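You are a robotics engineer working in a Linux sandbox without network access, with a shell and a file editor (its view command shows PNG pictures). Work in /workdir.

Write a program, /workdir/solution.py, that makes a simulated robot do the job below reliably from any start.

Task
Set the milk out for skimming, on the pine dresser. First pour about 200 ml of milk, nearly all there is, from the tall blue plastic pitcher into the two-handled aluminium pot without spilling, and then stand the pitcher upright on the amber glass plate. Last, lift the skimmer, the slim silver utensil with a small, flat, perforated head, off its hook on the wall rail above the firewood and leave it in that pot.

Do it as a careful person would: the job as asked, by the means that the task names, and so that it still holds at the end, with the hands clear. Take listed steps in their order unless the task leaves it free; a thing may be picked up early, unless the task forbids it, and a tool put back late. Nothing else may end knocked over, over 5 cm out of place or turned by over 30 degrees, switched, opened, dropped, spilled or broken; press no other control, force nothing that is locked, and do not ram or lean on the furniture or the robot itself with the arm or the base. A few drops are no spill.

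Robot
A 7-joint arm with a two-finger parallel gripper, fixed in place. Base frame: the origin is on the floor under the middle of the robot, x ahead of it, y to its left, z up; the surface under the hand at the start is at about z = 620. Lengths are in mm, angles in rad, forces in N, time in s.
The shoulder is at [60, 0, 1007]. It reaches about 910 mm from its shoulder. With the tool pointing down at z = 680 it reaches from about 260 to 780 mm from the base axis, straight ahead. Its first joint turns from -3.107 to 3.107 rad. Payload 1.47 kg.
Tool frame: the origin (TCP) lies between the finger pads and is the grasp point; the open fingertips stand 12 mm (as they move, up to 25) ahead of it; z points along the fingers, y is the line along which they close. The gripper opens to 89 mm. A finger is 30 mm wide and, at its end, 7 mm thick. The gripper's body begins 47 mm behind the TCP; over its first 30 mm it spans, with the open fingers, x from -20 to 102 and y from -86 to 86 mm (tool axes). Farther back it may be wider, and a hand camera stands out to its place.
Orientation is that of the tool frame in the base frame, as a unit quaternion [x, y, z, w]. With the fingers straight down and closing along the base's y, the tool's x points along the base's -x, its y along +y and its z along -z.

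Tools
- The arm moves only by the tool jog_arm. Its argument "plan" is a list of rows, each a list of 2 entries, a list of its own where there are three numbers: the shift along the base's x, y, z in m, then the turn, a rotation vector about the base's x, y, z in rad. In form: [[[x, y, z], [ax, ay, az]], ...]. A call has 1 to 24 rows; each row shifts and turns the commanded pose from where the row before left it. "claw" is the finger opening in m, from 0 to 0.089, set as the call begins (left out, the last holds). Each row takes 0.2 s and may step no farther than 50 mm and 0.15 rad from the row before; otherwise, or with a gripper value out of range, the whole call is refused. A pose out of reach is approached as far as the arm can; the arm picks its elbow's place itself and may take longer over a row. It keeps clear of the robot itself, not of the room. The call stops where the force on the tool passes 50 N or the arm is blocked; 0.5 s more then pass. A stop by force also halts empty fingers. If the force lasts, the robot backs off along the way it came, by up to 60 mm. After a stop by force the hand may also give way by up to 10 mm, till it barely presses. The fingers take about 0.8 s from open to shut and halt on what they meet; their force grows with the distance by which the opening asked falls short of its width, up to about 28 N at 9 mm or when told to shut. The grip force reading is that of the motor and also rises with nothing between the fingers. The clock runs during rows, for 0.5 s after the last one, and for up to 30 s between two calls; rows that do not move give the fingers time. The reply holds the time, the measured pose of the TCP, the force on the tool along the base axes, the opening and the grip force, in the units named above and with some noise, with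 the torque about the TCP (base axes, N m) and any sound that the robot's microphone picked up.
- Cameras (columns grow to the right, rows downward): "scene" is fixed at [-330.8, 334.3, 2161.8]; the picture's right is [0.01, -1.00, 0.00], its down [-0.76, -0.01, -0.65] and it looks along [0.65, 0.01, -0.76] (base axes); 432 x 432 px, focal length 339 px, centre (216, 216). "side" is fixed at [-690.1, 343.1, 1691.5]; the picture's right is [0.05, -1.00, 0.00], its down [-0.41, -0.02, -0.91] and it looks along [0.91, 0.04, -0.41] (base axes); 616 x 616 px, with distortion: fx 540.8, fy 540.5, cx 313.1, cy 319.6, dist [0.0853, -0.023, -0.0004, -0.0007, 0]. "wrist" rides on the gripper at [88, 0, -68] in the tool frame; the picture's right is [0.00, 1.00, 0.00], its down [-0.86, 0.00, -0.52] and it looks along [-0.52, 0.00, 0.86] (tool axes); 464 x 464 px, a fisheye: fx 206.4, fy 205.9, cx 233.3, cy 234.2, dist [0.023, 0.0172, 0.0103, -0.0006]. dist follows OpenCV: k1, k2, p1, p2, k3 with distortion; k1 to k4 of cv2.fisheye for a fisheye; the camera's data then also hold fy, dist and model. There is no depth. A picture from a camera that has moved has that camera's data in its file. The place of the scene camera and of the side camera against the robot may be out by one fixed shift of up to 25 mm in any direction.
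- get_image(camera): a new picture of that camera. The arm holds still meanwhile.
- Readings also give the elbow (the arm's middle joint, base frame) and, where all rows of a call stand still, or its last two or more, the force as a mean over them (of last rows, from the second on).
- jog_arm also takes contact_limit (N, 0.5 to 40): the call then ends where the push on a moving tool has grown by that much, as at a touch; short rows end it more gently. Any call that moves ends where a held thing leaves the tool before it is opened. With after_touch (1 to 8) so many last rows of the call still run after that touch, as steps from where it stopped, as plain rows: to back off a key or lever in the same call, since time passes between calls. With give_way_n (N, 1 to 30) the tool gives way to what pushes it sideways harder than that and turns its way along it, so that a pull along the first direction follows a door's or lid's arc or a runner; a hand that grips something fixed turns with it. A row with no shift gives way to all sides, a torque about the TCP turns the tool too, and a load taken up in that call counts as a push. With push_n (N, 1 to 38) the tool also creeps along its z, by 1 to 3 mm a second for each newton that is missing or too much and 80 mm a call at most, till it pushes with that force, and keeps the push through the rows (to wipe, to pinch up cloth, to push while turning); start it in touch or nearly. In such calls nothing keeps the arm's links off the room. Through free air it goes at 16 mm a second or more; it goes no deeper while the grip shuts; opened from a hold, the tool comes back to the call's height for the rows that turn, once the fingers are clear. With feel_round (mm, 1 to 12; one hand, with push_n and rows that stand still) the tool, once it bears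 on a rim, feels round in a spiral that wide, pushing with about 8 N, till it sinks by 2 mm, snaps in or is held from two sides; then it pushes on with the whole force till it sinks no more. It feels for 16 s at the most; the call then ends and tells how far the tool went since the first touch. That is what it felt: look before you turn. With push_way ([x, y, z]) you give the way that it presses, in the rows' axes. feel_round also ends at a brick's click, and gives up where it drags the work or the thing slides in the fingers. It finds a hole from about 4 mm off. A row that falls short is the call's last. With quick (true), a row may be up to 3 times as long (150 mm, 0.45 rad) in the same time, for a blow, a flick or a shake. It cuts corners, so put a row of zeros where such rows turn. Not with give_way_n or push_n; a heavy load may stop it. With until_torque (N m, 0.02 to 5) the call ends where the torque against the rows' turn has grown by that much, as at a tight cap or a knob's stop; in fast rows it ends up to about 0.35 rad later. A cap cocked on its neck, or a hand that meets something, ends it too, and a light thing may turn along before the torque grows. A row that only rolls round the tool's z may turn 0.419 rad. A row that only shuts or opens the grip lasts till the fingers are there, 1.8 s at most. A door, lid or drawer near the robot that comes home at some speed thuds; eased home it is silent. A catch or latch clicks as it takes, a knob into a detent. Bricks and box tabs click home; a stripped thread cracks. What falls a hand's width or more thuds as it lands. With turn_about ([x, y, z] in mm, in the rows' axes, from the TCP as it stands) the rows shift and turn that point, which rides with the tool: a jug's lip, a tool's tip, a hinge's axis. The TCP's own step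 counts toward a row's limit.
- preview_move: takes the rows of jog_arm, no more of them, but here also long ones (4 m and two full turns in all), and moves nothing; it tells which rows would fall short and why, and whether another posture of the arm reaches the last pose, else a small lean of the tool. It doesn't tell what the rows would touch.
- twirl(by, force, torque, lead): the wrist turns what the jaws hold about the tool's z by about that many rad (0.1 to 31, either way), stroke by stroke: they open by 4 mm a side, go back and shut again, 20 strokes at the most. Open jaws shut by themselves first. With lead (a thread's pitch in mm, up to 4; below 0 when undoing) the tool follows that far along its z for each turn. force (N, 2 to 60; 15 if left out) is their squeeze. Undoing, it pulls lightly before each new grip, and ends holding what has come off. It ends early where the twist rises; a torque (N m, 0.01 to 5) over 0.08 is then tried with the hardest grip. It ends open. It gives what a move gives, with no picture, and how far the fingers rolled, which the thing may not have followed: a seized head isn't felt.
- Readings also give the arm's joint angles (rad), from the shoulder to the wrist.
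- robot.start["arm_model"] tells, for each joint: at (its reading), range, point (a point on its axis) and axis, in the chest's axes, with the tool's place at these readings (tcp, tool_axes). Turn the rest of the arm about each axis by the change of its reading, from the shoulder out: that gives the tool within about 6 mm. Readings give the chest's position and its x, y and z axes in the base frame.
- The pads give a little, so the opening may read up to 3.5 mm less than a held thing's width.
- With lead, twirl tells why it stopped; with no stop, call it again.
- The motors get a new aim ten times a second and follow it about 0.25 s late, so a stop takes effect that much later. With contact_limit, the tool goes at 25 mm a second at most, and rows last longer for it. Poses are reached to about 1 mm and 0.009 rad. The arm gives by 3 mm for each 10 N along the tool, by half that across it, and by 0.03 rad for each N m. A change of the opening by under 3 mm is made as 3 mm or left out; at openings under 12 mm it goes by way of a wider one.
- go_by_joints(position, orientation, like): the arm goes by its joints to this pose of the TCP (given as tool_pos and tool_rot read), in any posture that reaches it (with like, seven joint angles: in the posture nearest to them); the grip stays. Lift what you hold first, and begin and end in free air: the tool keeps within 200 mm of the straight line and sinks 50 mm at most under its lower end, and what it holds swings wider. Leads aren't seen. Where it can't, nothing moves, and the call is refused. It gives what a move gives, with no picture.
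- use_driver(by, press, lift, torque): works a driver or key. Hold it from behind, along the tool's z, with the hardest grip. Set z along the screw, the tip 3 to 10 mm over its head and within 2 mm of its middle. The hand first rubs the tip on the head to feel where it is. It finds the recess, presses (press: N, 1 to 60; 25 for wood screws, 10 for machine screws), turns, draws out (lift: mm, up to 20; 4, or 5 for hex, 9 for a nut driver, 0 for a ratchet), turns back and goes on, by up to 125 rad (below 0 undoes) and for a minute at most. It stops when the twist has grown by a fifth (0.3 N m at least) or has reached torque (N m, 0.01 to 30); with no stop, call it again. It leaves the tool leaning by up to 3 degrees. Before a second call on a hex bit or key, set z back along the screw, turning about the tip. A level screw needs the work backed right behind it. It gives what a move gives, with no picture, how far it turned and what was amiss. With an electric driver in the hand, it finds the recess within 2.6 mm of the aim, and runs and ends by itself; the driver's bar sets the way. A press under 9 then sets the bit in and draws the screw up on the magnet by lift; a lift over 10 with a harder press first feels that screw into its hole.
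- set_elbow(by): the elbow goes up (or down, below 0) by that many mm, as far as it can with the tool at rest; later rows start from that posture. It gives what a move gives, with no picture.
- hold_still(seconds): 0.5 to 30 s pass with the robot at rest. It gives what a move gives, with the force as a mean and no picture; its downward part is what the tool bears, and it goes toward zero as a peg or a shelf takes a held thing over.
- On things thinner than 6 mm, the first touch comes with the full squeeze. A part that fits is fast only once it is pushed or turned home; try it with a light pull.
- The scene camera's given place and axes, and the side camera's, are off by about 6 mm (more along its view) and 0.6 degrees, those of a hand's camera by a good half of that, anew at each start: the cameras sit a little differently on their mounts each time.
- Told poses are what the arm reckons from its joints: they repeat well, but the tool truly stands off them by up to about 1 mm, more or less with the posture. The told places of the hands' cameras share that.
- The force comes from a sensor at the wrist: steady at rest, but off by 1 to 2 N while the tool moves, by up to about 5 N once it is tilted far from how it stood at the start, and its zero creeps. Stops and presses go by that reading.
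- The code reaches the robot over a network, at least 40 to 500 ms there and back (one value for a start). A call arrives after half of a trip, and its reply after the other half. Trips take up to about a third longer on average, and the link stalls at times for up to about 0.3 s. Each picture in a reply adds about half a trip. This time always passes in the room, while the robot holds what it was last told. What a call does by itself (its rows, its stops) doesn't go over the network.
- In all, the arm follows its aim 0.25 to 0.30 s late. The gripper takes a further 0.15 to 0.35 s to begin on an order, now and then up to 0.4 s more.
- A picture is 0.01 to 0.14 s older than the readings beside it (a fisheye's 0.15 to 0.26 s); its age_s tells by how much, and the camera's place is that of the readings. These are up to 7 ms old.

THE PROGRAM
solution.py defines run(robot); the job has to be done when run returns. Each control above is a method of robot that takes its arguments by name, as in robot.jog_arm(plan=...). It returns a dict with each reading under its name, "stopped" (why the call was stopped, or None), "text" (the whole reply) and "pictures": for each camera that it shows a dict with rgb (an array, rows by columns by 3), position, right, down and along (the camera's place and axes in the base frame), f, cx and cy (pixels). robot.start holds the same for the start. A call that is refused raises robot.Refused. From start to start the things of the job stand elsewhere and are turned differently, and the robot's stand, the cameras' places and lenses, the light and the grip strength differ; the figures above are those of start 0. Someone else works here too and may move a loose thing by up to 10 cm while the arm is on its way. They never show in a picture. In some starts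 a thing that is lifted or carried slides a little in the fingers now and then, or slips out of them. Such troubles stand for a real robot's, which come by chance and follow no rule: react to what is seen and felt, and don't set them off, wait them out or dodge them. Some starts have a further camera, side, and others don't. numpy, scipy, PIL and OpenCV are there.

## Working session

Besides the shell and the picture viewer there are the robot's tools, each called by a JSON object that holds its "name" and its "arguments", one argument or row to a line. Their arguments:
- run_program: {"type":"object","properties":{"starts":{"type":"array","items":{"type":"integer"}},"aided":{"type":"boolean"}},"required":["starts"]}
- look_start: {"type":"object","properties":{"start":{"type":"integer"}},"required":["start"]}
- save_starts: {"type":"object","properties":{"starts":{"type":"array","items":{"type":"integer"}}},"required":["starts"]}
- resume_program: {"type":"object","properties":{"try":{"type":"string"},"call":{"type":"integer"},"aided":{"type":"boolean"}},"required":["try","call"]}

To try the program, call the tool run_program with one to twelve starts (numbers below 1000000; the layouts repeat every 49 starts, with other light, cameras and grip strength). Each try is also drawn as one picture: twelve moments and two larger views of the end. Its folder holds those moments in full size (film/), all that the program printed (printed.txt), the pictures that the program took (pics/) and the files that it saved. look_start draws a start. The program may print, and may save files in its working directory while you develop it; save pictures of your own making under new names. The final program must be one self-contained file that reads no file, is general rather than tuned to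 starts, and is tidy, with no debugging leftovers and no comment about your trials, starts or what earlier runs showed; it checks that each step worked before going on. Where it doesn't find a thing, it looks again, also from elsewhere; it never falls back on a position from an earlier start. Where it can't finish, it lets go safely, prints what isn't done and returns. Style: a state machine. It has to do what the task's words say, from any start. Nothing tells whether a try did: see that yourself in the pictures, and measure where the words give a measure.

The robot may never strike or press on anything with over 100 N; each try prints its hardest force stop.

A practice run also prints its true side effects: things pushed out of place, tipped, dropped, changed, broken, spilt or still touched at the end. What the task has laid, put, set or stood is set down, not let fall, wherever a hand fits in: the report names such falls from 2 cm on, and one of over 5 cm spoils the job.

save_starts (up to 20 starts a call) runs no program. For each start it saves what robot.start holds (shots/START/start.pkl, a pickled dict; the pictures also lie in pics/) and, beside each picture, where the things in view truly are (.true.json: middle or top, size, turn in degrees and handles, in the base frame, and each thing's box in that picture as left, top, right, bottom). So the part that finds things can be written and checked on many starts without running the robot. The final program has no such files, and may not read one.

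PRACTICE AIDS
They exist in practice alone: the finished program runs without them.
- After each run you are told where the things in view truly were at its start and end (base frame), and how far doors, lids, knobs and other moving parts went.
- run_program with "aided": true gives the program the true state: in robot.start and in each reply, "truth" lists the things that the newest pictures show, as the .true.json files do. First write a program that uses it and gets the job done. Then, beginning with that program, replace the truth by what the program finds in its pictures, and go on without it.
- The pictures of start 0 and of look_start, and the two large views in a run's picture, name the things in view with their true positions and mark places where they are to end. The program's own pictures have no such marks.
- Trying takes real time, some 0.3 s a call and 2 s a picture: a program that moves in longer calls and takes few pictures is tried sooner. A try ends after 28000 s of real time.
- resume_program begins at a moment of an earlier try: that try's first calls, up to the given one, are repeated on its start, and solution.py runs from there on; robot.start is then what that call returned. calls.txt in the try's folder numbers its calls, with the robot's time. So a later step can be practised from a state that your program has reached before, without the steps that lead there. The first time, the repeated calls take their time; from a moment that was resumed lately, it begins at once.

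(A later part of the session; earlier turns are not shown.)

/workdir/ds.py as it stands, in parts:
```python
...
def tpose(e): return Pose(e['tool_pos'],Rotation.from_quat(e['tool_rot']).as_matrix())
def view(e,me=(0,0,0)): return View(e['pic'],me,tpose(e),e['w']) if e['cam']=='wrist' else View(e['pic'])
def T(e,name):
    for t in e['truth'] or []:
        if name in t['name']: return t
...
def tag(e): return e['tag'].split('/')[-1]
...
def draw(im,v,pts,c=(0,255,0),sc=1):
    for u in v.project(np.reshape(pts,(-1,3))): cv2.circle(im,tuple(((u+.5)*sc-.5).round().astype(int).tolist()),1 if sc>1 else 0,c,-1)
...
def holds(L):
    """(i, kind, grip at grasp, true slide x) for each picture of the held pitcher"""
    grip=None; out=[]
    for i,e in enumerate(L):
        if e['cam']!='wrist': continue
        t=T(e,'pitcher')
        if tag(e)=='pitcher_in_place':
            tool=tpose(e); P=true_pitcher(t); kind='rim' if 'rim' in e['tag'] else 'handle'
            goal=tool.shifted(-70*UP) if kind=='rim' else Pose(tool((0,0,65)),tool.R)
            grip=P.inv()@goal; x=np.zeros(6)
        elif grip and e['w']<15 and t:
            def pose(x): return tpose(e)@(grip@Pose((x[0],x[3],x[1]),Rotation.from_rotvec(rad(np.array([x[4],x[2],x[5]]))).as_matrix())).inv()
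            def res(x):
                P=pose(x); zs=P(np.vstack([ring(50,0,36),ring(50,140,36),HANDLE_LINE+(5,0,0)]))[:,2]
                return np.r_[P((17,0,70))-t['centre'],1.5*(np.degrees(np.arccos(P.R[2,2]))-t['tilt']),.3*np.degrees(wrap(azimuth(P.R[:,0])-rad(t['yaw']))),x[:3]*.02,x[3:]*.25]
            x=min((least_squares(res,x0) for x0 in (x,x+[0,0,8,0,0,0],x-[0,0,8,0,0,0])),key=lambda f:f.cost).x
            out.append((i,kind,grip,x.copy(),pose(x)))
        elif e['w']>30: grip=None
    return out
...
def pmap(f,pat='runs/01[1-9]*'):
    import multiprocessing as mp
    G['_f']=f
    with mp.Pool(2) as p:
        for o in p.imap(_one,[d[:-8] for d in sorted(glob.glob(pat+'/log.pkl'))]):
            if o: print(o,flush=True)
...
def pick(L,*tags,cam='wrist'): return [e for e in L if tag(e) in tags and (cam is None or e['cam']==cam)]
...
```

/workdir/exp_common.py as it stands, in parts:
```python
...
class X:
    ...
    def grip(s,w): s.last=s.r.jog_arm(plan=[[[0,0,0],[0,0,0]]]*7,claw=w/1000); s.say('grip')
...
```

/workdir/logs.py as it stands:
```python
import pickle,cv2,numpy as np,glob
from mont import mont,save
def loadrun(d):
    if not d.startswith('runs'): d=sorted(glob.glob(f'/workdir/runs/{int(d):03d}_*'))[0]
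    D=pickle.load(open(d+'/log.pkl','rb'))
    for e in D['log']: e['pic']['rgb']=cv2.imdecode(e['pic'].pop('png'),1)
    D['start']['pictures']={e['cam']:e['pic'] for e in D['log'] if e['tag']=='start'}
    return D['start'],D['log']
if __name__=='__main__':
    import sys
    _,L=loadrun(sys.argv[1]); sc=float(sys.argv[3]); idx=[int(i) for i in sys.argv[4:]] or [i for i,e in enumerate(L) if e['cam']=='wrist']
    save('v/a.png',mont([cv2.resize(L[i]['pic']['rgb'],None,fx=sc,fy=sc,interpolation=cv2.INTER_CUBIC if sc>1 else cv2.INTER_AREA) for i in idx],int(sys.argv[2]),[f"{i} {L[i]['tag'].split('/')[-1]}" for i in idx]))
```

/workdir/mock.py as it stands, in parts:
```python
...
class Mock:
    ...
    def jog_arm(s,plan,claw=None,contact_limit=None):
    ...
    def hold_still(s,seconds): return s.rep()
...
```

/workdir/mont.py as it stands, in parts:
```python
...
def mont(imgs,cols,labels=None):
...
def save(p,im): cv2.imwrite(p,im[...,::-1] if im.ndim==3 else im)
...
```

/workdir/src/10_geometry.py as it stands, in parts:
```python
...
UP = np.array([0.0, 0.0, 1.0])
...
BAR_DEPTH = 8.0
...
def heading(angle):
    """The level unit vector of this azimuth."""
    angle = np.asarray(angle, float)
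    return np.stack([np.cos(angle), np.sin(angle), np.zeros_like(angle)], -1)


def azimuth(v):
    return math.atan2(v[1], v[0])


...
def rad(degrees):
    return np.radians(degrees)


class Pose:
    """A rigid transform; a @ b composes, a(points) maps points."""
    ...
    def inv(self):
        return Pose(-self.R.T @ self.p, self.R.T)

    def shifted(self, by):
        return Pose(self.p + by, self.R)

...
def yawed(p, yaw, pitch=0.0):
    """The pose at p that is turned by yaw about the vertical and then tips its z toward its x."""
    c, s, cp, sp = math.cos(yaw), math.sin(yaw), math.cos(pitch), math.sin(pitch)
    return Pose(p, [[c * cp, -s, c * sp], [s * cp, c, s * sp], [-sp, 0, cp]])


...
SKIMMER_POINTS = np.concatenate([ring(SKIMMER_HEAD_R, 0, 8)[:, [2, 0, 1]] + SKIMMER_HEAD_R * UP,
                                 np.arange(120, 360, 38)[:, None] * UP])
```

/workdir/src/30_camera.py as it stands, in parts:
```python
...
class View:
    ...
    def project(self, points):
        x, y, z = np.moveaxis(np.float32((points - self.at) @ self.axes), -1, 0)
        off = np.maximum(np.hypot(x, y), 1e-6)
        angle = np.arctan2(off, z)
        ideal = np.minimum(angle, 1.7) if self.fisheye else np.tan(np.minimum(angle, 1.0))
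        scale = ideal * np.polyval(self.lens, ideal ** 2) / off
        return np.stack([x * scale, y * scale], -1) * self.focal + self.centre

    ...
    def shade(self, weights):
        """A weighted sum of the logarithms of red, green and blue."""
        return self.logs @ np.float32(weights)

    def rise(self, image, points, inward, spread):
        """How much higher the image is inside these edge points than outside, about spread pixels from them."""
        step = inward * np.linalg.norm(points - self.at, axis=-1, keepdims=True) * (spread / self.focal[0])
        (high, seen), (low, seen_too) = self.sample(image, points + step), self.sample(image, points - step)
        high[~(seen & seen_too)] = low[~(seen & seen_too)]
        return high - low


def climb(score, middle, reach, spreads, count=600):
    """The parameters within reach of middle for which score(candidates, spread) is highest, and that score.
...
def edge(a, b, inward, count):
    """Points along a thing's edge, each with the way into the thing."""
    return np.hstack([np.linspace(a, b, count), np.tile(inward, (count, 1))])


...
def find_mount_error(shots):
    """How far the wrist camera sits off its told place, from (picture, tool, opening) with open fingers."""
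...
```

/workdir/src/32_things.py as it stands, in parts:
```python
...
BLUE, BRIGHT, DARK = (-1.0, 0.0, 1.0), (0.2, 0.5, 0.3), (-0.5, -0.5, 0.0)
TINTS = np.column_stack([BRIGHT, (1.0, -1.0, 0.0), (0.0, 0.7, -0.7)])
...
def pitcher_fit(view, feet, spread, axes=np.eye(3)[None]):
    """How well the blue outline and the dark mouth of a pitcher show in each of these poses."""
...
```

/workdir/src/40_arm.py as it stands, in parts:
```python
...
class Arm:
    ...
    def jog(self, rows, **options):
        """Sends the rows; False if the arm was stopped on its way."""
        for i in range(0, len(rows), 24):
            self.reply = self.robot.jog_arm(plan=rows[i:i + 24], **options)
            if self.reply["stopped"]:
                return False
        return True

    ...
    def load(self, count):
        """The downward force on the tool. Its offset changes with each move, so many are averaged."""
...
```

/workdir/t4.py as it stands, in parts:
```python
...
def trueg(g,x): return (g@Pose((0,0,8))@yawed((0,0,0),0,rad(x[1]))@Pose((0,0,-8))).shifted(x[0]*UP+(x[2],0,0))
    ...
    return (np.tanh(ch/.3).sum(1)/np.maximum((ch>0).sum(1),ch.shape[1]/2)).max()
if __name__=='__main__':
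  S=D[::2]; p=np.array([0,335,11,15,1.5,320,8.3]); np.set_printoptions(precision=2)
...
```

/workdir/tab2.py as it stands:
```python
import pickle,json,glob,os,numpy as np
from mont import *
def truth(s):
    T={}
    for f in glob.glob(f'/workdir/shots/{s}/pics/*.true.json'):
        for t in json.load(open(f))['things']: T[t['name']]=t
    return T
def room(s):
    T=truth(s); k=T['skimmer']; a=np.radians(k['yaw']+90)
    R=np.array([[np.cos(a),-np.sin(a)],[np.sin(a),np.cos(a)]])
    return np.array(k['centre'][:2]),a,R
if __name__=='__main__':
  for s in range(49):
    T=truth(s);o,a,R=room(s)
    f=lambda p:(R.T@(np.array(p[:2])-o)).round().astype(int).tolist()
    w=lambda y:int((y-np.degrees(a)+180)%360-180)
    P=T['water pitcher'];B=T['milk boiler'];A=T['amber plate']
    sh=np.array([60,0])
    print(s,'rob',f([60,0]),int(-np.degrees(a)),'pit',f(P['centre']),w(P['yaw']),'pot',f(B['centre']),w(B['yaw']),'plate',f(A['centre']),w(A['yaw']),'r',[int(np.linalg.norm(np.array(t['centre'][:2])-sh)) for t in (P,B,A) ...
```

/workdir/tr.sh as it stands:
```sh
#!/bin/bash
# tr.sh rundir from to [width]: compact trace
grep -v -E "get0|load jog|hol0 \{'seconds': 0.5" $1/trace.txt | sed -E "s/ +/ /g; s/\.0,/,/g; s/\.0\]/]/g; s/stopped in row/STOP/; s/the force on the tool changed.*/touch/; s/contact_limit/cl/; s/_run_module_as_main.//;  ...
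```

```bash
cd /workdir && cat > t5.py <<'EOF'
from t4 import *
import multiprocessing as mp
def build(wire,halves):
    R=np.vstack([edge((0,side*(2.2+k*.82),338+half*(12.8+k*.57)),(0,side*(9.9+k*.82),338+half*(1.6+k*.57)),(0,.82*side,.57*half),4) for side in (1,-1) for half in (1,-1) for k in wire])
    return [R, edge((-6,-6,319.7),(-6,6,319.7),(0,0,1),8), np.vstack([edge((-6,y*s,230),(-6,y*s,316),(0,1,0),16) for y in halves for s in (1,-1)]), np.vstack([edge((-6,y,322.5),(-6,y,326),(0,1,0),4) for y in (8.4,-8.4)])]
def ef(view,points,across,spread,sat):
    change = np.linalg.norm(view.rise(view.shade(TINTS), points, across, spread), axis=-1)
    return np.tanh(change / sat).sum(1) / np.maximum((change > 0).sum(1), change.shape[1] / 2)
def fit(view,grip,mid,reach,cfg):
    parts,W,sat,prior=cfg; pads=grip((0,0,BAR_DEPTH)); P=view.tool@grip.inv()
    def score(g,spread):
        turn=Rotation.from_rotvec(rad(g[:,3:])@[[0,1,0],[1,0,0]]).as_matrix()
        return sum(w*ef(view,P((E[:,:3]-pads-g[:,None,:3])@turn+pads),E[:,3:]@turn@P.R.T,spread,sat) for E,w in zip(parts,W) if w)-prior*np.hypot(g[:,2],1.5*g[:,3])
    g,s=climb(score,np.array(mid,float),np.array(reach,float),(6,4,3,2,1.5,1.2,1.2,1.2),600)
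    return Pose(pads+g[:3],Rotation.from_rotvec(rad(g[3:])@[[0,1,0],[1,0,0]]).as_matrix())@Pose(-pads)@grip,g,s,score(np.zeros((1,5)),1.2)[0]
def herr(a,b): return np.linalg.norm(a.inv()(SKIMMER_POINTS)-b.inv()(SKIMMER_POINTS),axis=1).max()
def run(a):
    name,cfg=a; e0=[];e1=[];gain=[];e2=[];g2=[]; last=None; rng=np.random.default_rng(1)
    for n,i,v,g,x in D:
        G=trueg(g,x)
        if n!=last: last=n; G0,_,_,_=fit(v,g,np.zeros(5),(9,2,3,1,1.5),cfg); x0=x; e0.append(herr(G0,G)); continue
        G1,gg,s,s0=fit(v,G0,(0,0,12,0,0),(1,1,24,25,.5),cfg); e1.append(herr(G1,G))
        if abs(x-x0)[:2].max()<2.5: gain.append((s-s0,herr(G1,G0)))
        else: g2.append(s-s0)
        W=(G0@Pose((0,0,8))@yawed((0,0,0),0,rad(rng.uniform(-15,15)))@Pose((0,0,-8))).shifted(-rng.uniform(3,20)*UP)
        G2,gg,s,s0=fit(v,W,(0,0,12,0,0),(1,1,24,25,.5),cfg); e2.append(herr(G2,G)); g2.append(s-s0)
    pc=lambda v,q=(50,90,97,100):np.percentile(v,q)
    gain=np.array(gain)
    return f'{name}: first{pc(e0)} same{pc(e1)} gain{pc(gain[:,0])*100} gain(big){np.sort(gain[gain[:,1]>12,0])[-3:]*100} slid{pc(e2)} gain{pc(g2,(0,3,10,50))*100}'
C={'a':(build((1.2,-1.2),(8.6,)),(1,.5,1,0),.3,.003),'b':(build((1.2,-1.2),(8.6,)),(1,.5,1,-.3),.3,.003),'c':(build((1.2,-1.2),(8.6,7.2)),(1,.5,1,-.3),.3,.003),'d':(build((0,),(8.6,7.2)),(1,.5,1,-.3),.3,.003),
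'e':(build((1.4,-1.4),(8.6,7.2)),(1,.5,1,-.3),.18,.003),'f':(build((1.4,-1.4),(8.6,7.2)),(1.5,.5,1,0),.3,.003)}
np.set_printoptions(precision=0)
if __name__=='__main__':
  with mp.Pool(2) as p:
    for o in p.imap(run,C.items()): print(o,flush=True)
EOF
time python t5.py
```

```text
a: first[ 3.  9. 16. 21.] same[ 6. 20. 27. 32.] gain[28. 49. 64. 70.] gain(big)[24. 24. 42.] slid[ 8. 26. 31. 35.] gain[13. 19. 34. 83.]
b: first[ 4.  8. 15. 19.] same[ 6. 20. 29. 30.] gain[29. 54. 60. 82.] gain(big)[26. 31. 33.] slid[ 6. 23. 29. 31.] gain[11. 23. 40. 85.]
c: first[ 5.  8. 12. 18.] same[ 7. 19. 26. 27.] gain[26. 48. 51. 64.] gain(big)[24. 32. 36.] slid[ 8. 20. 26. 33.] gain[ 4. 27. 45. 81.]
d: first[ 7.  9. 14. 15.] same[ 7. 18. 23. 25.] gain[29. 47. 60. 65.] gain(big)[40. 57. 60.] slid[ 8. 22. 24. 27.] gain[12. 19. 42. 85.]
e: first[ 7.  9. 10. 10.] same[ 9. 21. 25. 28.] gain[28. 50. 53. 57.] gain(big)[41. 44. 57.] slid[10. 25. 26. 31.] gain[17. 27. 39. 86.]
f: first[ 6.  9. 11. 12.] same[ 8. 15. 21. 23.] gain[34. 57. 62. 69.] gain(big)[35. 39. 41.] slid[ 9. 17. 31. 45.] gain[10. 28. 45. 98.]
real	3m56.113s
user	5m27.839s
sys	0m1.831s
```

```bash
cd /workdir && python - <<'EOF'
s=open('t5.py').read()
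a=s.index("C={'a'"); b=s.index('np.set_printoptions(precision=0)')
s=s[:a]+"""B=build((1.4,-1.4),(8.6,7.2)); B1=build((1.4,-1.4),(8.6,))
C={'f.008':(B,(1.5,.5,1,-.3),.3,.008),'f.015':(B,(1.5,.5,1,-.3),.3,.015),'f.025':(B,(1.5,.5,1,-.3),.3,.025),'g.012':(B,(1.5,.7,1,0),.45,.012),'h.012':(B1,(1.5,.7,1,0),.3,.012),'i.012':(B,(1.5,.7,1.5,0),.3,.012)}
"""+s[b:]
s=s.replace("rng.uniform(-15,15)","rng.uniform(-22,22)").replace("gain{pc(gain[:,0])*100} gain(big){np.sort(gain[gain[:,1]>12,0])[-3:]*100}","shift{pc(gain[:,1])}").replace(" gain{pc(g2,(0,3,10,50))*100}","")
open('t5.py','w').write(s)
EOF
time python t5.py
```

```text
f.008: first[5. 7. 9. 9.] same[ 7. 16. 20. 22.] shift[ 4.  9. 12. 19.] slid[ 9. 24. 41. 46.]
f.015: first[ 5.  7. 11. 14.] same[ 6. 14. 19. 23.] shift[ 3.  6.  7. 17.] slid[  8.  26.  43. 110.]
f.025: first[ 4.  7. 11. 14.] same[ 5. 12. 22. 34.] shift[ 2.  5.  6. 11.] slid[ 14.  38.  49. 122.]
g.012: first[ 5.  8. 12. 12.] same[ 6. 11. 16. 17.] shift[ 3.  6.  7. 10.] slid[ 10.  31.  41. 109.]
h.012: first[ 4.  7. 14. 18.] same[ 5. 20. 26. 30.] shift[ 4.  8. 14. 21.] slid[  8.  33.  42. 117.]
i.012: first[ 5.  9. 11. 13.] same[ 7. 17. 22. 25.] shift[ 3. 10. 14. 20.] slid[11. 30. 41. 42.]
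real	3m41.272s
user	5m25.587s
sys	0m1.990s
```

```bash
cd /workdir && python - <<'EOF'
s=open('t5.py').read()
a=s.index("C={'f"); b=s.index('np.set_printoptions(precision=0)')
s=s[:a]+"""C={str(p):(B,(1.5,.7,1,0),.45,p) for p in ((.2,10,.002),(.3,20,0),(.15,8,.004),(.0,8,.008))}
"""+s[b:]
s=s.replace("-prior*np.hypot(g[:,2],1.5*g[:,3])","-prior[0]*np.tanh(np.hypot(g[:,2],1.5*g[:,3])/prior[1])-prior[2]*np.hypot(g[:,2],1.5*g[:,3])").replace("1.2,1.2,1.2),600)","1.2,1.2,1.2),900)")
open('t5.py','w').write(s)
EOF
time python t5.py; ./tr.sh runs/016_start120 215 262 | cut -c1-130
```

```text
(0.2, 10, 0.002): first[ 5.  9. 13. 16.] same[ 6. 12. 18. 20.] shift[ 2.  4.  6. 18.] slid[ 8. 24. 41. 45.]
(0.3, 20, 0): first[5. 7. 9. 9.] same[ 6. 10. 15. 17.] shift[3. 5. 7. 8.] slid[ 8. 25. 39. 45.]
(0.15, 8, 0.004): first[4. 7. 7. 8.] same[ 6.  8. 16. 21.] shift[ 2.  4.  6. 19.] slid[ 6. 21. 36. 44.]
(0.0, 8, 0.008): first[ 5.  8. 11. 12.] same[ 6. 13. 17. 22.] shift[ 3.  7. 12. 21.] slid[ 8. 22. 39. 45.]
216 t332 set_down/lower jog2 p[741. 115. 981.] w8.0 g27.9 F[-0.4, 0, -1.4] 
 pit [805, 98, 958] yaw 165.0 tilt 1 z [887, 1029]
217 t335 set_down/lower jog13 {'cl': 2.5} p[741. 115. 962.] w8.0 g28.0 F[-0.4, -0.1, -1] STOP 10: touch
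 pit [804, 97, 939] yaw 164.0 tilt 0 z [869, 1009]
218 t337 release/set_opening jog6 {'claw': 0.04} p[741. 115. 962.] w40.0 g0.0 F[-0.36, 0.1, 0.04] 
219 t339 set_down/release jog6 p[ 708. 124. 1018.] w40.0 g0.0 F[-0.2, 0.1, 0] 
220 t341 survey jog7 {'claw': 0.089} p[ 592. 258. 1200.] w88.8 g0.1 F[-0.5, 0.1, 0] 
223 t344 survey jog4 {'claw': 0.089} p[ 557. 110. 1200.] w88.8 g0.0 F[-0.4, 0.1, -0.2] 
226 t353 take_skimmer/take_posture jog13 p[ 326. -11. 1230.] w88.8 g0.1 F[-0.1, 0.3, 0.1] 
227 t357 take_posture/take_posture go_0 {'position': [326.7, -11.4, 1229.6], 'like': [1.573, -0.941, -0.567, 1.682, -0.578, 2.229,
228 t363 take_skimmer/sight_skimmer jog24 {'claw': 0.089} p[ 315. -180. 1306.] w88.8 g0.0 F[-0.6, 0.1, -0.1] 
229 t366 take_skimmer/sight_skimmer jog16 {'claw': 0.089} p[ 195. -375. 1440.] w88.8 g0.0 F[-0.1, 0.3, -0.6] 
232 t372 take_skimmer jog7 {'claw': 0.06} p[ 268. -526. 1515.] w60.0 g0.1 F[-0.5, 0.1, 0.1] 
235 t374 take_skimmer jog4 {'claw': 0.06} p[ 294. -551. 1521.] w60.0 g0.0 F[-0.3, 0, -0.1] 
238 t378 take_skimmer/grasp jog3 {'cl': 6} p[ 313. -570. 1522.] w60.0 g0.0 F[-0.5, 0.2, -0.1] 
239 t381 grasp/set_opening jog6 {'claw': 0.0} p[ 314. -570. 1522.] w17.6 g27.7 F[-0.23, 0.39, -0.02] 
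240 t386 unhook jog24 {'cl': 6} p[ 238. -496. 1537.] w17.6 g28.2 F[-0.3, 0.4, -0.9] 
 skimmer [232, -489, 1469] yaw -135.0 tilt 8 z [1294, 1645]
241 t388 unhook jog6 {'cl': 6} p[ 216. -473. 1524.] w17.6 g27.4 F[-0.4, 0.2, -0.9] 
 skimmer [210, -467, 1455] yaw -135.0 tilt 8 z [1280, 1631]
244 t394 bring_skimmer/carry jog11 p[ 354. -299. 1429.] w17.6 g28.2 F[-0.7, 0.2, -0.9] 
 skimmer [333, -291, 1364] yaw -120.0 tilt 20 z [1193, 1534]
247 t399 bring_skimmer/carry jog11 p[ 492. -127. 1334.] w17.6 g27.7 F[-0.4, -0.5, -0.9] 
 skimmer [458, -121, 1273] yaw -105.0 tilt 31 z [1116, 1431]
250 t404 bring_skimmer/carry jog11 p[ 630. 48. 1240.] w17.6 g27.4 F[-0.4, 0.1, -0.7] 
 skimmer [585, 48, 1187] yaw -90.0 tilt 42 z [1052, 1323]
253 t408 bring_skimmer/carry jog2 p[ 629. 47. 1238.] w17.6 g28.3 F[-0.4, 0.3, -0.8] 
 skimmer [577, 47, 1191] yaw -90.0 tilt 49 z [1071, 1312]
256 t410 bring_skimmer/carry jog1 p[ 629. 47. 1218.] w17.6 g28.2 F[-0.5, 0.4, -0.9] 
 skimmer [578, 47, 1172] yaw -90.0 tilt 49 z [1052, 1292]
261 t418 bring_skimmer jog8 {'cl': 4} p[ 629. 47. 1099.] w17.6 g28.2 F[0.2, -0.6, 1.5] 
 skimmer [568, 46, 1066] yaw -89.0 tilt 61 z [975, 1157]
262 t419 bring_skimmer/lower jog2 p[ 629. 47. 1085.] w17.6 g28.0 F[-0.3, -0.8, 0.8] 
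 skimmer [566, 46, 1056] yaw -89.0 tilt 65 z [973, 1139]
real	3m38.634s
user	5m27.658s
sys	0m1.632s
```

```bash
cd /workdir && cat > t2.py <<'EOF'
import re,glob,numpy as np,sys
np.set_printoptions(precision=2,suppress=True,linewidth=200)
for d in sorted(glob.glob(sys.argv[1])):
    G=[];last=-9
    for l in open(d+'/trace.txt'):
        m=re.match(r'(\d+) t(\d+) \S*load jog.* F\[(.*?)\] T\[(.*?)\]',l)
        if m:
            n=int(m[1])
            if n!=last+1: G.append([])
            last=n; G[-1].append([int(m[2])]+[float(x) for x in (m[3]+','+m[4]).split(',')])
    o=[]
    for g in G:
        g=np.array(g); z=-g[:,3]*99; h=len(z)//2
        o.append(f't{g[0,0]:.0f} {z.mean():.0f}±{z.std():.0f} ({z[:h].mean()-z.mean():+.0f}) T{np.hypot(*g[:,4:6].mean(0))*1000:.0f}±{g[:,4].std()*1000:.0f}')
    print(d[5:].replace('_start','/'),' | '.join(o))
EOF
python t2.py 'runs/01[356]*'; grep "load jog" runs/016_start114/trace.txt | sed -n '31,54p' | sed -E 's/.*F\[/[/' | tr -d ' ' | tr '\n' ' '
```

```text
013/62 t68 171±10 (-3) T501±16 | t130 16±6 (+4) T425±8 | t185 -25±2 (-1) T409±7
013/69 t64 339±6 (-2) T128±11 | t127 209±6 (+2) T40±9 | t183 123±6 (+2) T14±8
013/76 t65 328±3 (-3) T229±10 | t127 206±8 (+4) T137±13 | t182 123±10 (-3) T106±14
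013/88 
015/100 t93 307±8 (+2) T259±25 | t154 175±5 (+3) T160±23 | t208 111±5 (-4) T128±18
015/111 t77 421±3 (+1) T256±13 | t147 285±3 (-0) T155±14 | t259 282±5 (-4) T167±15 | t384 296±2 (+0) T161±13 | t505 266±6 (-5) T186±15 | t629 280±8 (+5) T194±17 | t755 246±5 (-3) T225±15
015/115 t67 307±3 (+1) T136±8 | t127 174±5 (+4) T75±9 | t181 106±4 (+2) T48±9
015/133 t69 360±3 (+1) T207±13 | t131 231±3 (-2) T114±16 | t187 151±6 (+4) T75±14
015/145 t70 345±5 (-3) T159±17 | t138 218±5 (-2) T64±15 | t200 138±6 (-4) T32±18
015/88 t82 322±7 (+4) T206±20 | t140 196±4 (+4) T123±17 | t193 130±6 (-3) T76±16
016/100 t73 324±14 (+8) T229±22 | t133 198±6 (-1) T178±24 | t188 123±11 (+7) T131±29
016/111 t106 428±7 (+4) T244±14 | t175 299±3 (+2) T149±15 | t237 212±5 (+3) T130±13
016/112 t72 454±9 (-5) T87±16 | t132 372±2 (-0) T16±19 | t181 343±4 (+4) T21±14 | t243 208±5 (+2) T33±20
016/113 t88 310±7 (+6) T213±22 | t163 164±6 (+2) T159±18 | t230 120±3 (-1) T103±22
016/114 t65 334±4 (-2) T200±12 | t128 218±10 (-3) T111±21 | t184 162±18 (+15) T96±19 | t244 100±4 (+1) T84±16
016/116 t107 218±3 (+1) T195±9 | t183 144±3 (-0) T146±9 | t252 147±4 (+3) T209±15 | t331 -7±9 (-5) T111±14
016/119 t73 442±5 (+2) T365±16 | t137 291±15 (-11) T331±27 | t192 260±9 (+2) T364±17 | t249 230±9 (+4) T339±16
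016/120 t71 317±4 (+2) T137±12 | t134 162±1 (-1) T66±10 | t188 129±7 (+1) T53±17 | t242 100±2 (+1) T64±10
016/121 t62 260±2 (+1) T297±11 | t123 118±3 (-0) T230±10 | t176 64±3 (+2) T217±8
016/122 t79 286±12 (+12) T165±16 | t152 164±9 (-7) T83±13 | t218 100±4 (+3) T41±12 | t284 87±16 (-15) T52±17
016/123 t84 373±4 (+3) T166±12 | t157 238±4 (+2) T117±10 | t223 207±10 (-0) T112±21 | t292 154±10 (+2) T106±21
016/124 t78 332±2 (-1) T214±9 | t139 353±2 (+0) T224±10 | t198 272±3 (-2) T157±11 | t263 257±3 (-2) T162±10 | t325 136±7 (+6) T81±14
[0.19,-0.01,-2.26]T[-0.03,0.08,0.02] [0.19,0.09,-2.27]T[-0.05,0.09,0.03] [0.23,0.12,-2.29]T[-0.05,0.11,0.04] [0.3,0.09,-2.32]T[-0.04,0.1,0.05] [0.29,0.08,-2.29]T[-0.04,0.1,0.03] [0.24,0.11,-2.21]T[-0.05,0.1,0.03] [0.21,0.09,-2.16]T[-0.07,0.1,0.05] [0.12,0.14,-2.12]T[-0.1,0.05,0.02] [0.09,0.18,-2.13]T[-0.08,0.07,0.03] [0.15,0.27,-2.04]T[-0.1,0.08,0.05] [0.17,0.3,-2.01]T[-0.08,0.08,0.04] [0.13,0.23,-1.96]T[-0.1,0.09,0.06] [0.13,0.25,-2.04]T[-0.09,0.06,0.02] [0.19,0.11,-2.17]T[-0.05,0.09,0.03] [0.24,0.08,-2.2]T[-0.05,0.1,0.05] [0.2,0.29,-2.19]T[-0.07,0.09,0.05] [0.17,0.28,-2.22]T[-0.07,0.08,0.04] [0.21,0.31,-2.21]T[-0.06,0.1,0.05] [0.23,0.33,-2.22]T[-0.07,0.08,0.04] [0.27,0.37,-2.31]T[-0.06,0.11,0.05] [0.26,0.39,-2.34]T[-0.07,0.11,0.07] [0.21,0.23,-2.31]T[-0.05,0.08,0.03] [0.22,0.21,-2.33]T[-0.03,0.12,0.05] [0.22,0.29,-2.18]T[-0.08,0.1,0.07] 
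```

```bash
cd /workdir
grep -h -o -i -E "(sound|heard)[^|]*" runs/01[356]*/trace.txt | sort | uniq -c | head
cat > solution.py <<'EOF'
import numpy as np, pickle
S=[[0,0,0],[0,0,0]]
def run(robot):
    out={}
    def series(name,rows,n=50):
        R=[]
        for i in range(n):
            r=robot.jog_arm(plan=rows((-1)**i)+[S]*3) if rows else robot.hold_still(seconds=1.0)
            R.append([r['t'],*r['mean force'],*r['ft_torque']])
        out[name]=np.array(R)
    series('rest',None)
    for mm in (1,2,5,15): series(f'{mm}mm',lambda s:[[[0,0,s*mm/1000],[0,0,0]]])
    series('roll',lambda s:[[[0,0,0],[0,0,s*.04]]])
    series('4x3mm',lambda s:[[[0,0,k*.003],[0,0,0]] for k in (1,1,-1,-1)])
    series('rest2',None)
    pickle.dump(out,open('noise.pkl','wb'))
EOF
```

```text
      1 heard: thud, thud, thud, thud
```

{"name": "run_program", "arguments": {
  "starts": [114,121],
  "aided": true
}}

```text
start 114: the program ran to its end; ended at 641 s after 400 calls; force stops 0; side effects: none; picture: runs/017_start114/film.png
truly, at the start (base frame, mm): water pitcher middle [325.0, 409.0, 935.0], turned 9.0 degrees; milk boiler middle [360.0, 168.0, 930.0], turned 15.0 degrees; amber plate middle [620.0, 470.0, 877.0], turned 90.0 degrees; skimmer middle [676.0, -430.0, 1453.0], turned -90.0 degrees; enamel mug middle [644.0, 183.0, 1239.0], turned -90.0 degrees; enamel mug middle [644.0, 348.0, 1239.0], turned -91.0 degrees
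truly, at the end (base frame, mm): water pitcher middle [325.0, 409.0, 935.0], turned 9.0 degrees; milk boiler middle [360.0, 168.0, 930.0], turned 15.0 degrees; amber plate middle [620.0, 470.0, 877.0], turned 90.0 degrees; skimmer middle [676.0, -430.0, 1453.0], turned -90.0 degrees; enamel mug middle [644.0, 183.0, 1239.0], turned -90.0 degrees; enamel mug middle [644.0, 348.0, 1239.0], turned -91.0 degrees

start 121: the program ran to its end; ended at 622 s after 400 calls; force stops 0; side effects: none; picture: runs/017_start121/film.png
truly, at the start (base frame, mm): water pitcher middle [381.0, 360.0, 935.0], turned 130.0 degrees; milk boiler middle [422.0, 155.0, 930.0], turned -172.0 degrees; amber plate middle [643.0, 441.0, 877.0], turned -100.0 degrees; skimmer middle [676.0, -430.0, 1453.0], turned -90.0 degrees; enamel mug middle [644.0, 183.0, 1239.0], turned -90.0 degrees; enamel mug middle [644.0, 348.0, 1239.0], turned -91.0 degrees; preserve jar middle [644.0, 179.0, 1575.0], turned -92.0 degrees; preserve jar middle [643.0, 293.0, 1550.0], turned -96.0 degrees; iron skillet middle [676.0, -230.0, 1454.0], turned -90.0 degrees
truly, at the end (base frame, mm): water pitcher middle [381.0, 360.0, 935.0], turned 130.0 degrees; milk boiler middle [422.0, 155.0, 930.0], turned -172.0 degrees; amber plate middle [643.0, 441.0, 877.0], turned -100.0 degrees; skimmer middle [676.0, -430.0, 1453.0], turned -90.0 degrees; enamel mug middle [644.0, 183.0, 1239.0], turned -90.0 degrees; enamel mug middle [644.0, 348.0, 1239.0], turned -91.0 degrees; preserve jar middle [644.0, 179.0, 1575.0], turned -92.0 degrees; preserve jar middle [643.0, 293.0, 1550.0], turned -96.0 degrees; iron skillet middle [676.0, -230.0, 1454.0], turned -90.0 degrees
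```

```bash
cd /workdir && cat > t6.py <<'EOF'
import pickle,glob,numpy as np
np.set_printoptions(precision=2,suppress=True,linewidth=200)
for f in sorted(glob.glob('runs/017*/noise.pkl')):
    for k,R in pickle.load(open(f,'rb')).items():
        F=R[:,1:4]; z=F-F.mean(0); ac=[(z[l:]*z[:-l]).mean()/(z*z).mean() for l in (1,2,4,8)]
        print(k,f'dt{np.diff(R[:,0]).mean():.1f} mean',F.mean(0),'sd',F.std(0),'ac',np.array(ac),'dsd',np.diff(F,axis=0).std(0),'Tsd',R[:,4:].std(0)*1000)
    print()
EOF
python t6.py
```

```text
rest dt1.6 mean [ 0.04  0.07 -0.08] sd [0.03 0.08 0.04] ac [0.9  0.78 0.6  0.28] dsd [0.02 0.02 0.02] Tsd [16.74 11.9   2.37]
1mm dt1.5 mean [-0.1   0.28 -0.  ] sd [0.1  0.16 0.15] ac [ 0.53  0.22 -0.02 -0.1 ] dsd [0.12 0.14 0.14] Tsd [24.22 19.62  4.9 ]
2mm dt1.5 mean [-0.01  0.17  0.06] sd [0.17 0.2  0.18] ac [0.57 0.4  0.16 0.23] dsd [0.17 0.17 0.18] Tsd [31.22 29.46  4.8 ]
5mm dt1.5 mean [-0.01  0.1   0.19] sd [0.19 0.12 0.17] ac [0.37 0.25 0.02 0.02] dsd [0.19 0.17 0.19] Tsd [22.1  34.91  4.96]
15mm dt1.5 mean [0.16 0.22 0.1 ] sd [0.18 0.2  0.17] ac [0.02 0.28 0.28 0.28] dsd [0.26 0.27 0.23] Tsd [27.42 27.46  5.66]
roll dt1.5 mean [ 0.43  0.42 -0.05] sd [0.17 0.16 0.14] ac [0.23 0.03 0.11 0.2 ] dsd [0.2  0.2  0.18] Tsd [27.3  27.79  3.46]
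4x3mm dt2.1 mean [ 0.23  0.68 -0.09] sd [0.18 0.16 0.17] ac [ 0.14  0.15 -0.05 -0.1 ] dsd [0.2  0.21 0.24] Tsd [27.43 28.43  4.58]
rest2 dt1.6 mean [-0.15  0.68 -0.21] sd [0.04 0.09 0.04] ac [0.92 0.83 0.65 0.23] dsd [0.02 0.02 0.02] Tsd [16.38 12.4   4.33]

rest dt1.6 mean [-0.08  0.04 -0.01] sd [0.04 0.02 0.02] ac [0.89 0.75 0.47 0.05] dsd [0.01 0.01 0.01] Tsd [ 8.3 10.6  2. ]
1mm dt1.4 mean [-0.08  0.06  0.12] sd [0.06 0.06 0.05] ac [0.61 0.4  0.29 0.05] dsd [0.05 0.04 0.05] Tsd [13.85  9.59  5.87]
2mm dt1.4 mean [-0.2  -0.08  0.12] sd [0.07 0.07 0.08] ac [0.69 0.63 0.54 0.37] dsd [0.06 0.06 0.06] Tsd [13.28 15.23  7.58]
5mm dt1.4 mean [-0.39 -0.08  0.07] sd [0.07 0.07 0.06] ac [0.17 0.41 0.33 0.23] dsd [0.09 0.09 0.07] Tsd [12.17 14.27  7.7 ]
15mm dt1.4 mean [-0.41 -0.14  0.07] sd [0.1  0.09 0.11] ac [-0.29  0.61  0.55  0.48] dsd [0.16 0.14 0.18] Tsd [14.   12.53  7.03]
roll dt1.4 mean [-0.27 -0.14  0.13] sd [0.07 0.05 0.06] ac [0.44 0.24 0.34 0.12] dsd [0.07 0.06 0.06] Tsd [10.85 14.6   7.53]
4x3mm dt2.0 mean [-0.11 -0.06  0.2 ] sd [0.07 0.06 0.06] ac [0.34 0.3  0.23 0.06] dsd [0.08 0.08 0.06] Tsd [12.   14.69  6.16]
rest2 dt1.6 mean [-0.03 -0.12  0.3 ] sd [0.01 0.02 0.02] ac [ 0.8   0.62  0.33 -0.03] dsd [0.01 0.01 0.01] Tsd [7.74 8.63 2.44]
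```

```bash
cd /workdir; cat > t2.py <<'EOF'
from ds import *
ims=[];lab=[]
for d in ('016_start114','016_start121','016_start123'):
    s,L=loadrun('runs/'+d); W=[e for e in L if e['cam']=='wrist']
    E=[pick(L,'sight_pitcher')[0],pick(L,'take_pitcher')[0],pick(L,'bring_to_pot')[0],pick(L,'pour')[0],pick(L,'set_aside')[0]]
    for e in E:
        v=view(e); t=T(e,'pitcher'); c=v.project(np.array([t['centre']],float))[0].astype(int); h=60 if tag(e)=='sight_pitcher' else 130; c=c.clip(h,464-h)
        im=e['pic']['rgb'][c[1]-h:c[1]+h,c[0]-h:c[0]+h]; im=(np.sqrt(im/255.)*330-30).clip(0,255).astype(np.uint8)
        ims.append(cv2.resize(im,(340,340),interpolation=cv2.INTER_CUBIC)); lab.append(d[9:]+tag(e))
save('v/a.png',mont(ims,5,lab))
EOF
python t2.py; grep -l "thud" runs/01[356]*/trace.txt
```

```text
runs/016_start120/trace.txt
```

View /workdir/v/a.png

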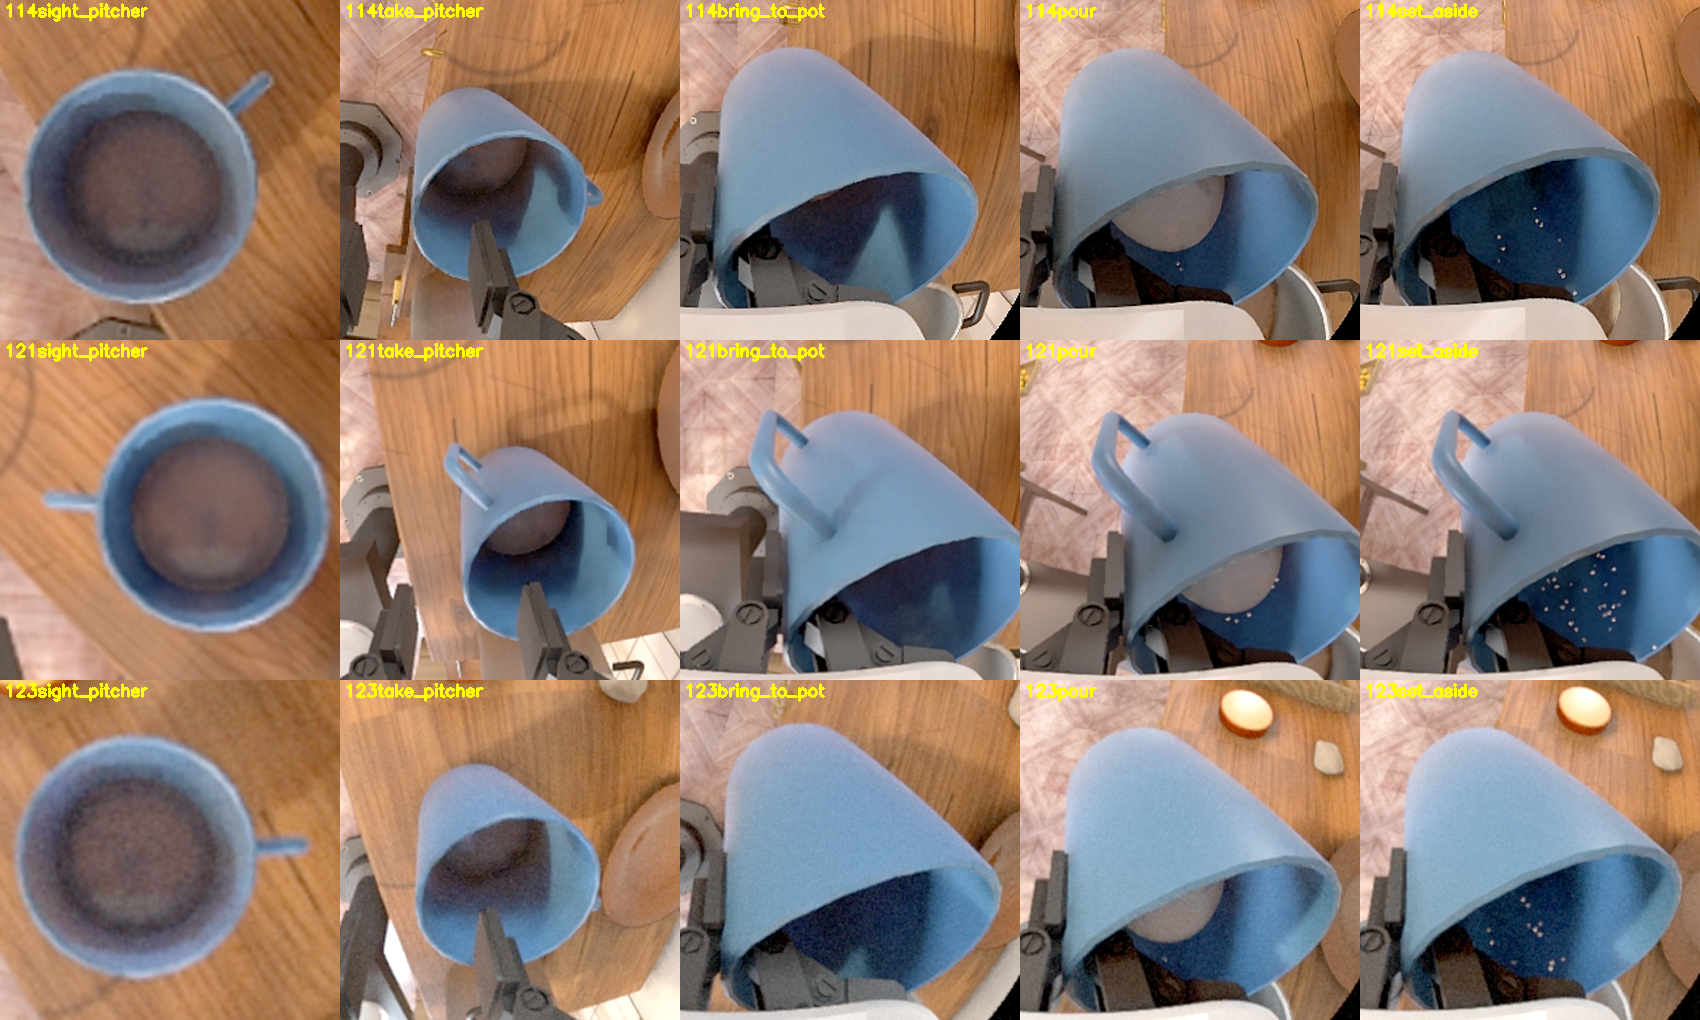

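```bash
cd /workdir && sed -i "s/if tag(e)=='pitcher_in_place':/if tag(e) in('pitcher_in_place','take_pitcher') and t:/" ds.py && cat > t2.py <<'EOF'
from ds import *
RI=47.; FL=5.
rr=np.random.default_rng(0).random((3,200000)); CLOUD=np.column_stack([RI*np.sqrt(rr[0])*np.cos(rr[1]*2*np.pi),RI*np.sqrt(rr[0])*np.sin(rr[1]*2*np.pi),FL+(140-FL)*rr[2]]); VOL=np.pi*RI**2*(140-FL)/1000
def vol(P,z): return (P(CLOUD)[:,2]<z).mean()*VOL
def level_fit(v,P):
    down=azimuth(-P.R[2]); a=down+rad(np.linspace(-60,60,40)); base=RI*heading(a); lip=P(RI*heading(down)+140*UP)
    zs=lip[2]-np.arange(2,60,.2); h=(zs[:,None]-P(base)[:,2])/P.R[2,2]; pts=P(base+h[...,None]*UP)
    r=np.tanh(v.rise(-v.shade(BLUE),pts,-P.R[:,2],2)/.3)
    # only through the mouth
    eye=P.inv()(v.at); loc=base+h[...,None]*UP; t=(140-loc[...,2])/(eye[2]-loc[...,2]); thr=np.linalg.norm((loc+t[...,None]*(eye-loc))[...,:2],axis=-1)<RI-3
    s=(r*thr).sum(1)/np.maximum(thr.sum(1),10); k=s.argmax(); return zs[k],s[k],pts[k][thr[k]]
def refine(v,P):
    d,_=climb(lambda d,sp:pitcher_fit(v,P.p+d,sp,P.R[None]),np.zeros(3),np.full(3,6.),(3,2,1.5,1.2,1.2)); return P.shifted(d)
def f(n,L,me):
    o=[]
    for i,kind,g,x,P in holds(L):
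        tilt=np.degrees(np.arccos(P.R[2,2]))
        if tilt>35 and tag(L[i]) in('bring_to_pot','pour','set_aside'):
            v=view(L[i],me); P=refine(v,P); z,s,pts=level_fit(v,P); o.append(f'{tag(L[i])[0]}{tilt:.0f}:'+(f'{vol(P,z):.0f}' if s>.45 else '-'))
    return ' '.join(o[:7])
pmap(f,'runs/01[356]*')
P=yawed((0,0,0),0,0)
for t in (65,70,75,78,80,81,83,85,86,87,88,89): P=yawed((0,0,0),0,rad(t)); print(t,round(vol(P,P((RI,0,140))[2])),round(vol(P,P((RI,0,140))[2]+2)),end=' | ')
EOF
python t2.py
```

```text
013/62  b40:219 b55:- p55:- p55:- s55:-
013/69  b40:- b55:- p55:217 p55:- s55:-
013/76  b40:247 b55:269 p55:212 p54:88 s54:-
015/100 b40:- b55:- b41:- b55:291 p55:- p56:- s58:-
015/111 b40:- b55:- p55:- p55:- b40:- b55:- p55:-
015/115 b40:209 b56:248 p55:213 p55:- s55:-
015/133 b40:213 b55:267 p55:203 p55:- s55:-
015/145 b40:273 b55:263 p55:210 p55:- s55:-
015/88  b39:236 b52:- b41:200 b56:- p56:- p55:74 s55:-
016/100 b39:- b55:266 p55:- p55:- s54:19
016/111 b40:- b55:- p55:- p55:- s55:-
016/112 b40:- b55:- p54:219 p52:111 b43:- b58:- p58:109
016/113 b40:218 b55:272 p55:210 p55:- s55:-
016/114 b40:220 b55:- p55:218 p55:77 p53:40 s52:-
016/116 b40:- b53:217 b42:207 b56:- p56:- p49:- b41:158
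016/119 b40:213 b55:267 p55:215 p55:- p55:- s55:-
016/120 b41:- b57:250 p57:212 p56:66 p57:32 s57:-
016/121 b40:220 b55:255 p55:203 p55:87 s55:-
016/122 b40:258 b55:208 p55:211 p55:- p55:- s55:-
016/123 b40:264 b55:- p54:219 p54:- p53:- s53:-
016/124 b39:222 b54:- p53:212 b41:248 b53:- p53:213 p52:139
65 294 318 | 70 212 234 | 75 139 159 | 78 100 119 | 80 77 94 | 81 66 82 | 83 46 61 | 85 28 41 | 86 20 32 | 87 13 23 | 88 7 16 | 89 2 10 | 
```

```bash
cd /workdir && sed -i '/^def f(n,L,me)/,$d' t2.py && cp t2.py lv.py && cat >> t2.py <<'EOF'
ims=[];lab=[]
for d in ('013_start62','015_start100','016_start111','015_start88','016_start100','016_start116','016_start119','016_start121'):
    s,L=loadrun('runs/'+d); me=find_mount_error([(e['pic'],tpose(e),e['w']) for e in L if e['cam']=='wrist' and e['w']>87][:2]); H=holds(L)
    k=[j for j,h in enumerate(H) if tag(L[h[0]])=='pour'][0]
    for i,kind,g,x,P in H[k-1:k+1]:
        e=L[i]; v=view(e,me); P=refine(v,P); z,s,pts=level_fit(v,P); c=v.project(P((0,0,115))[None])[0].astype(int); h=120; c=c.clip(h,464-h)
        im=cv2.resize((np.sqrt(e['pic']['rgb']/255.)*330-30).clip(0,255).astype(np.uint8),None,fx=1.6,fy=1.6,interpolation=cv2.INTER_CUBIC); draw(im,v,pts,(255,0,0),1.6); c=(c*1.6).astype(int).clip(192,742-192)
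        ims.append(im[c[1]-192:c[1]+192,c[0]-192:c[0]+192]); lab.append(f'{d[9:]} {tag(e)[0]} {vol(P,z):.0f} {s:.2f}')
save('v/a.png',mont(ims,4,lab))
EOF
python t2.py
```

```text
(no output)
```

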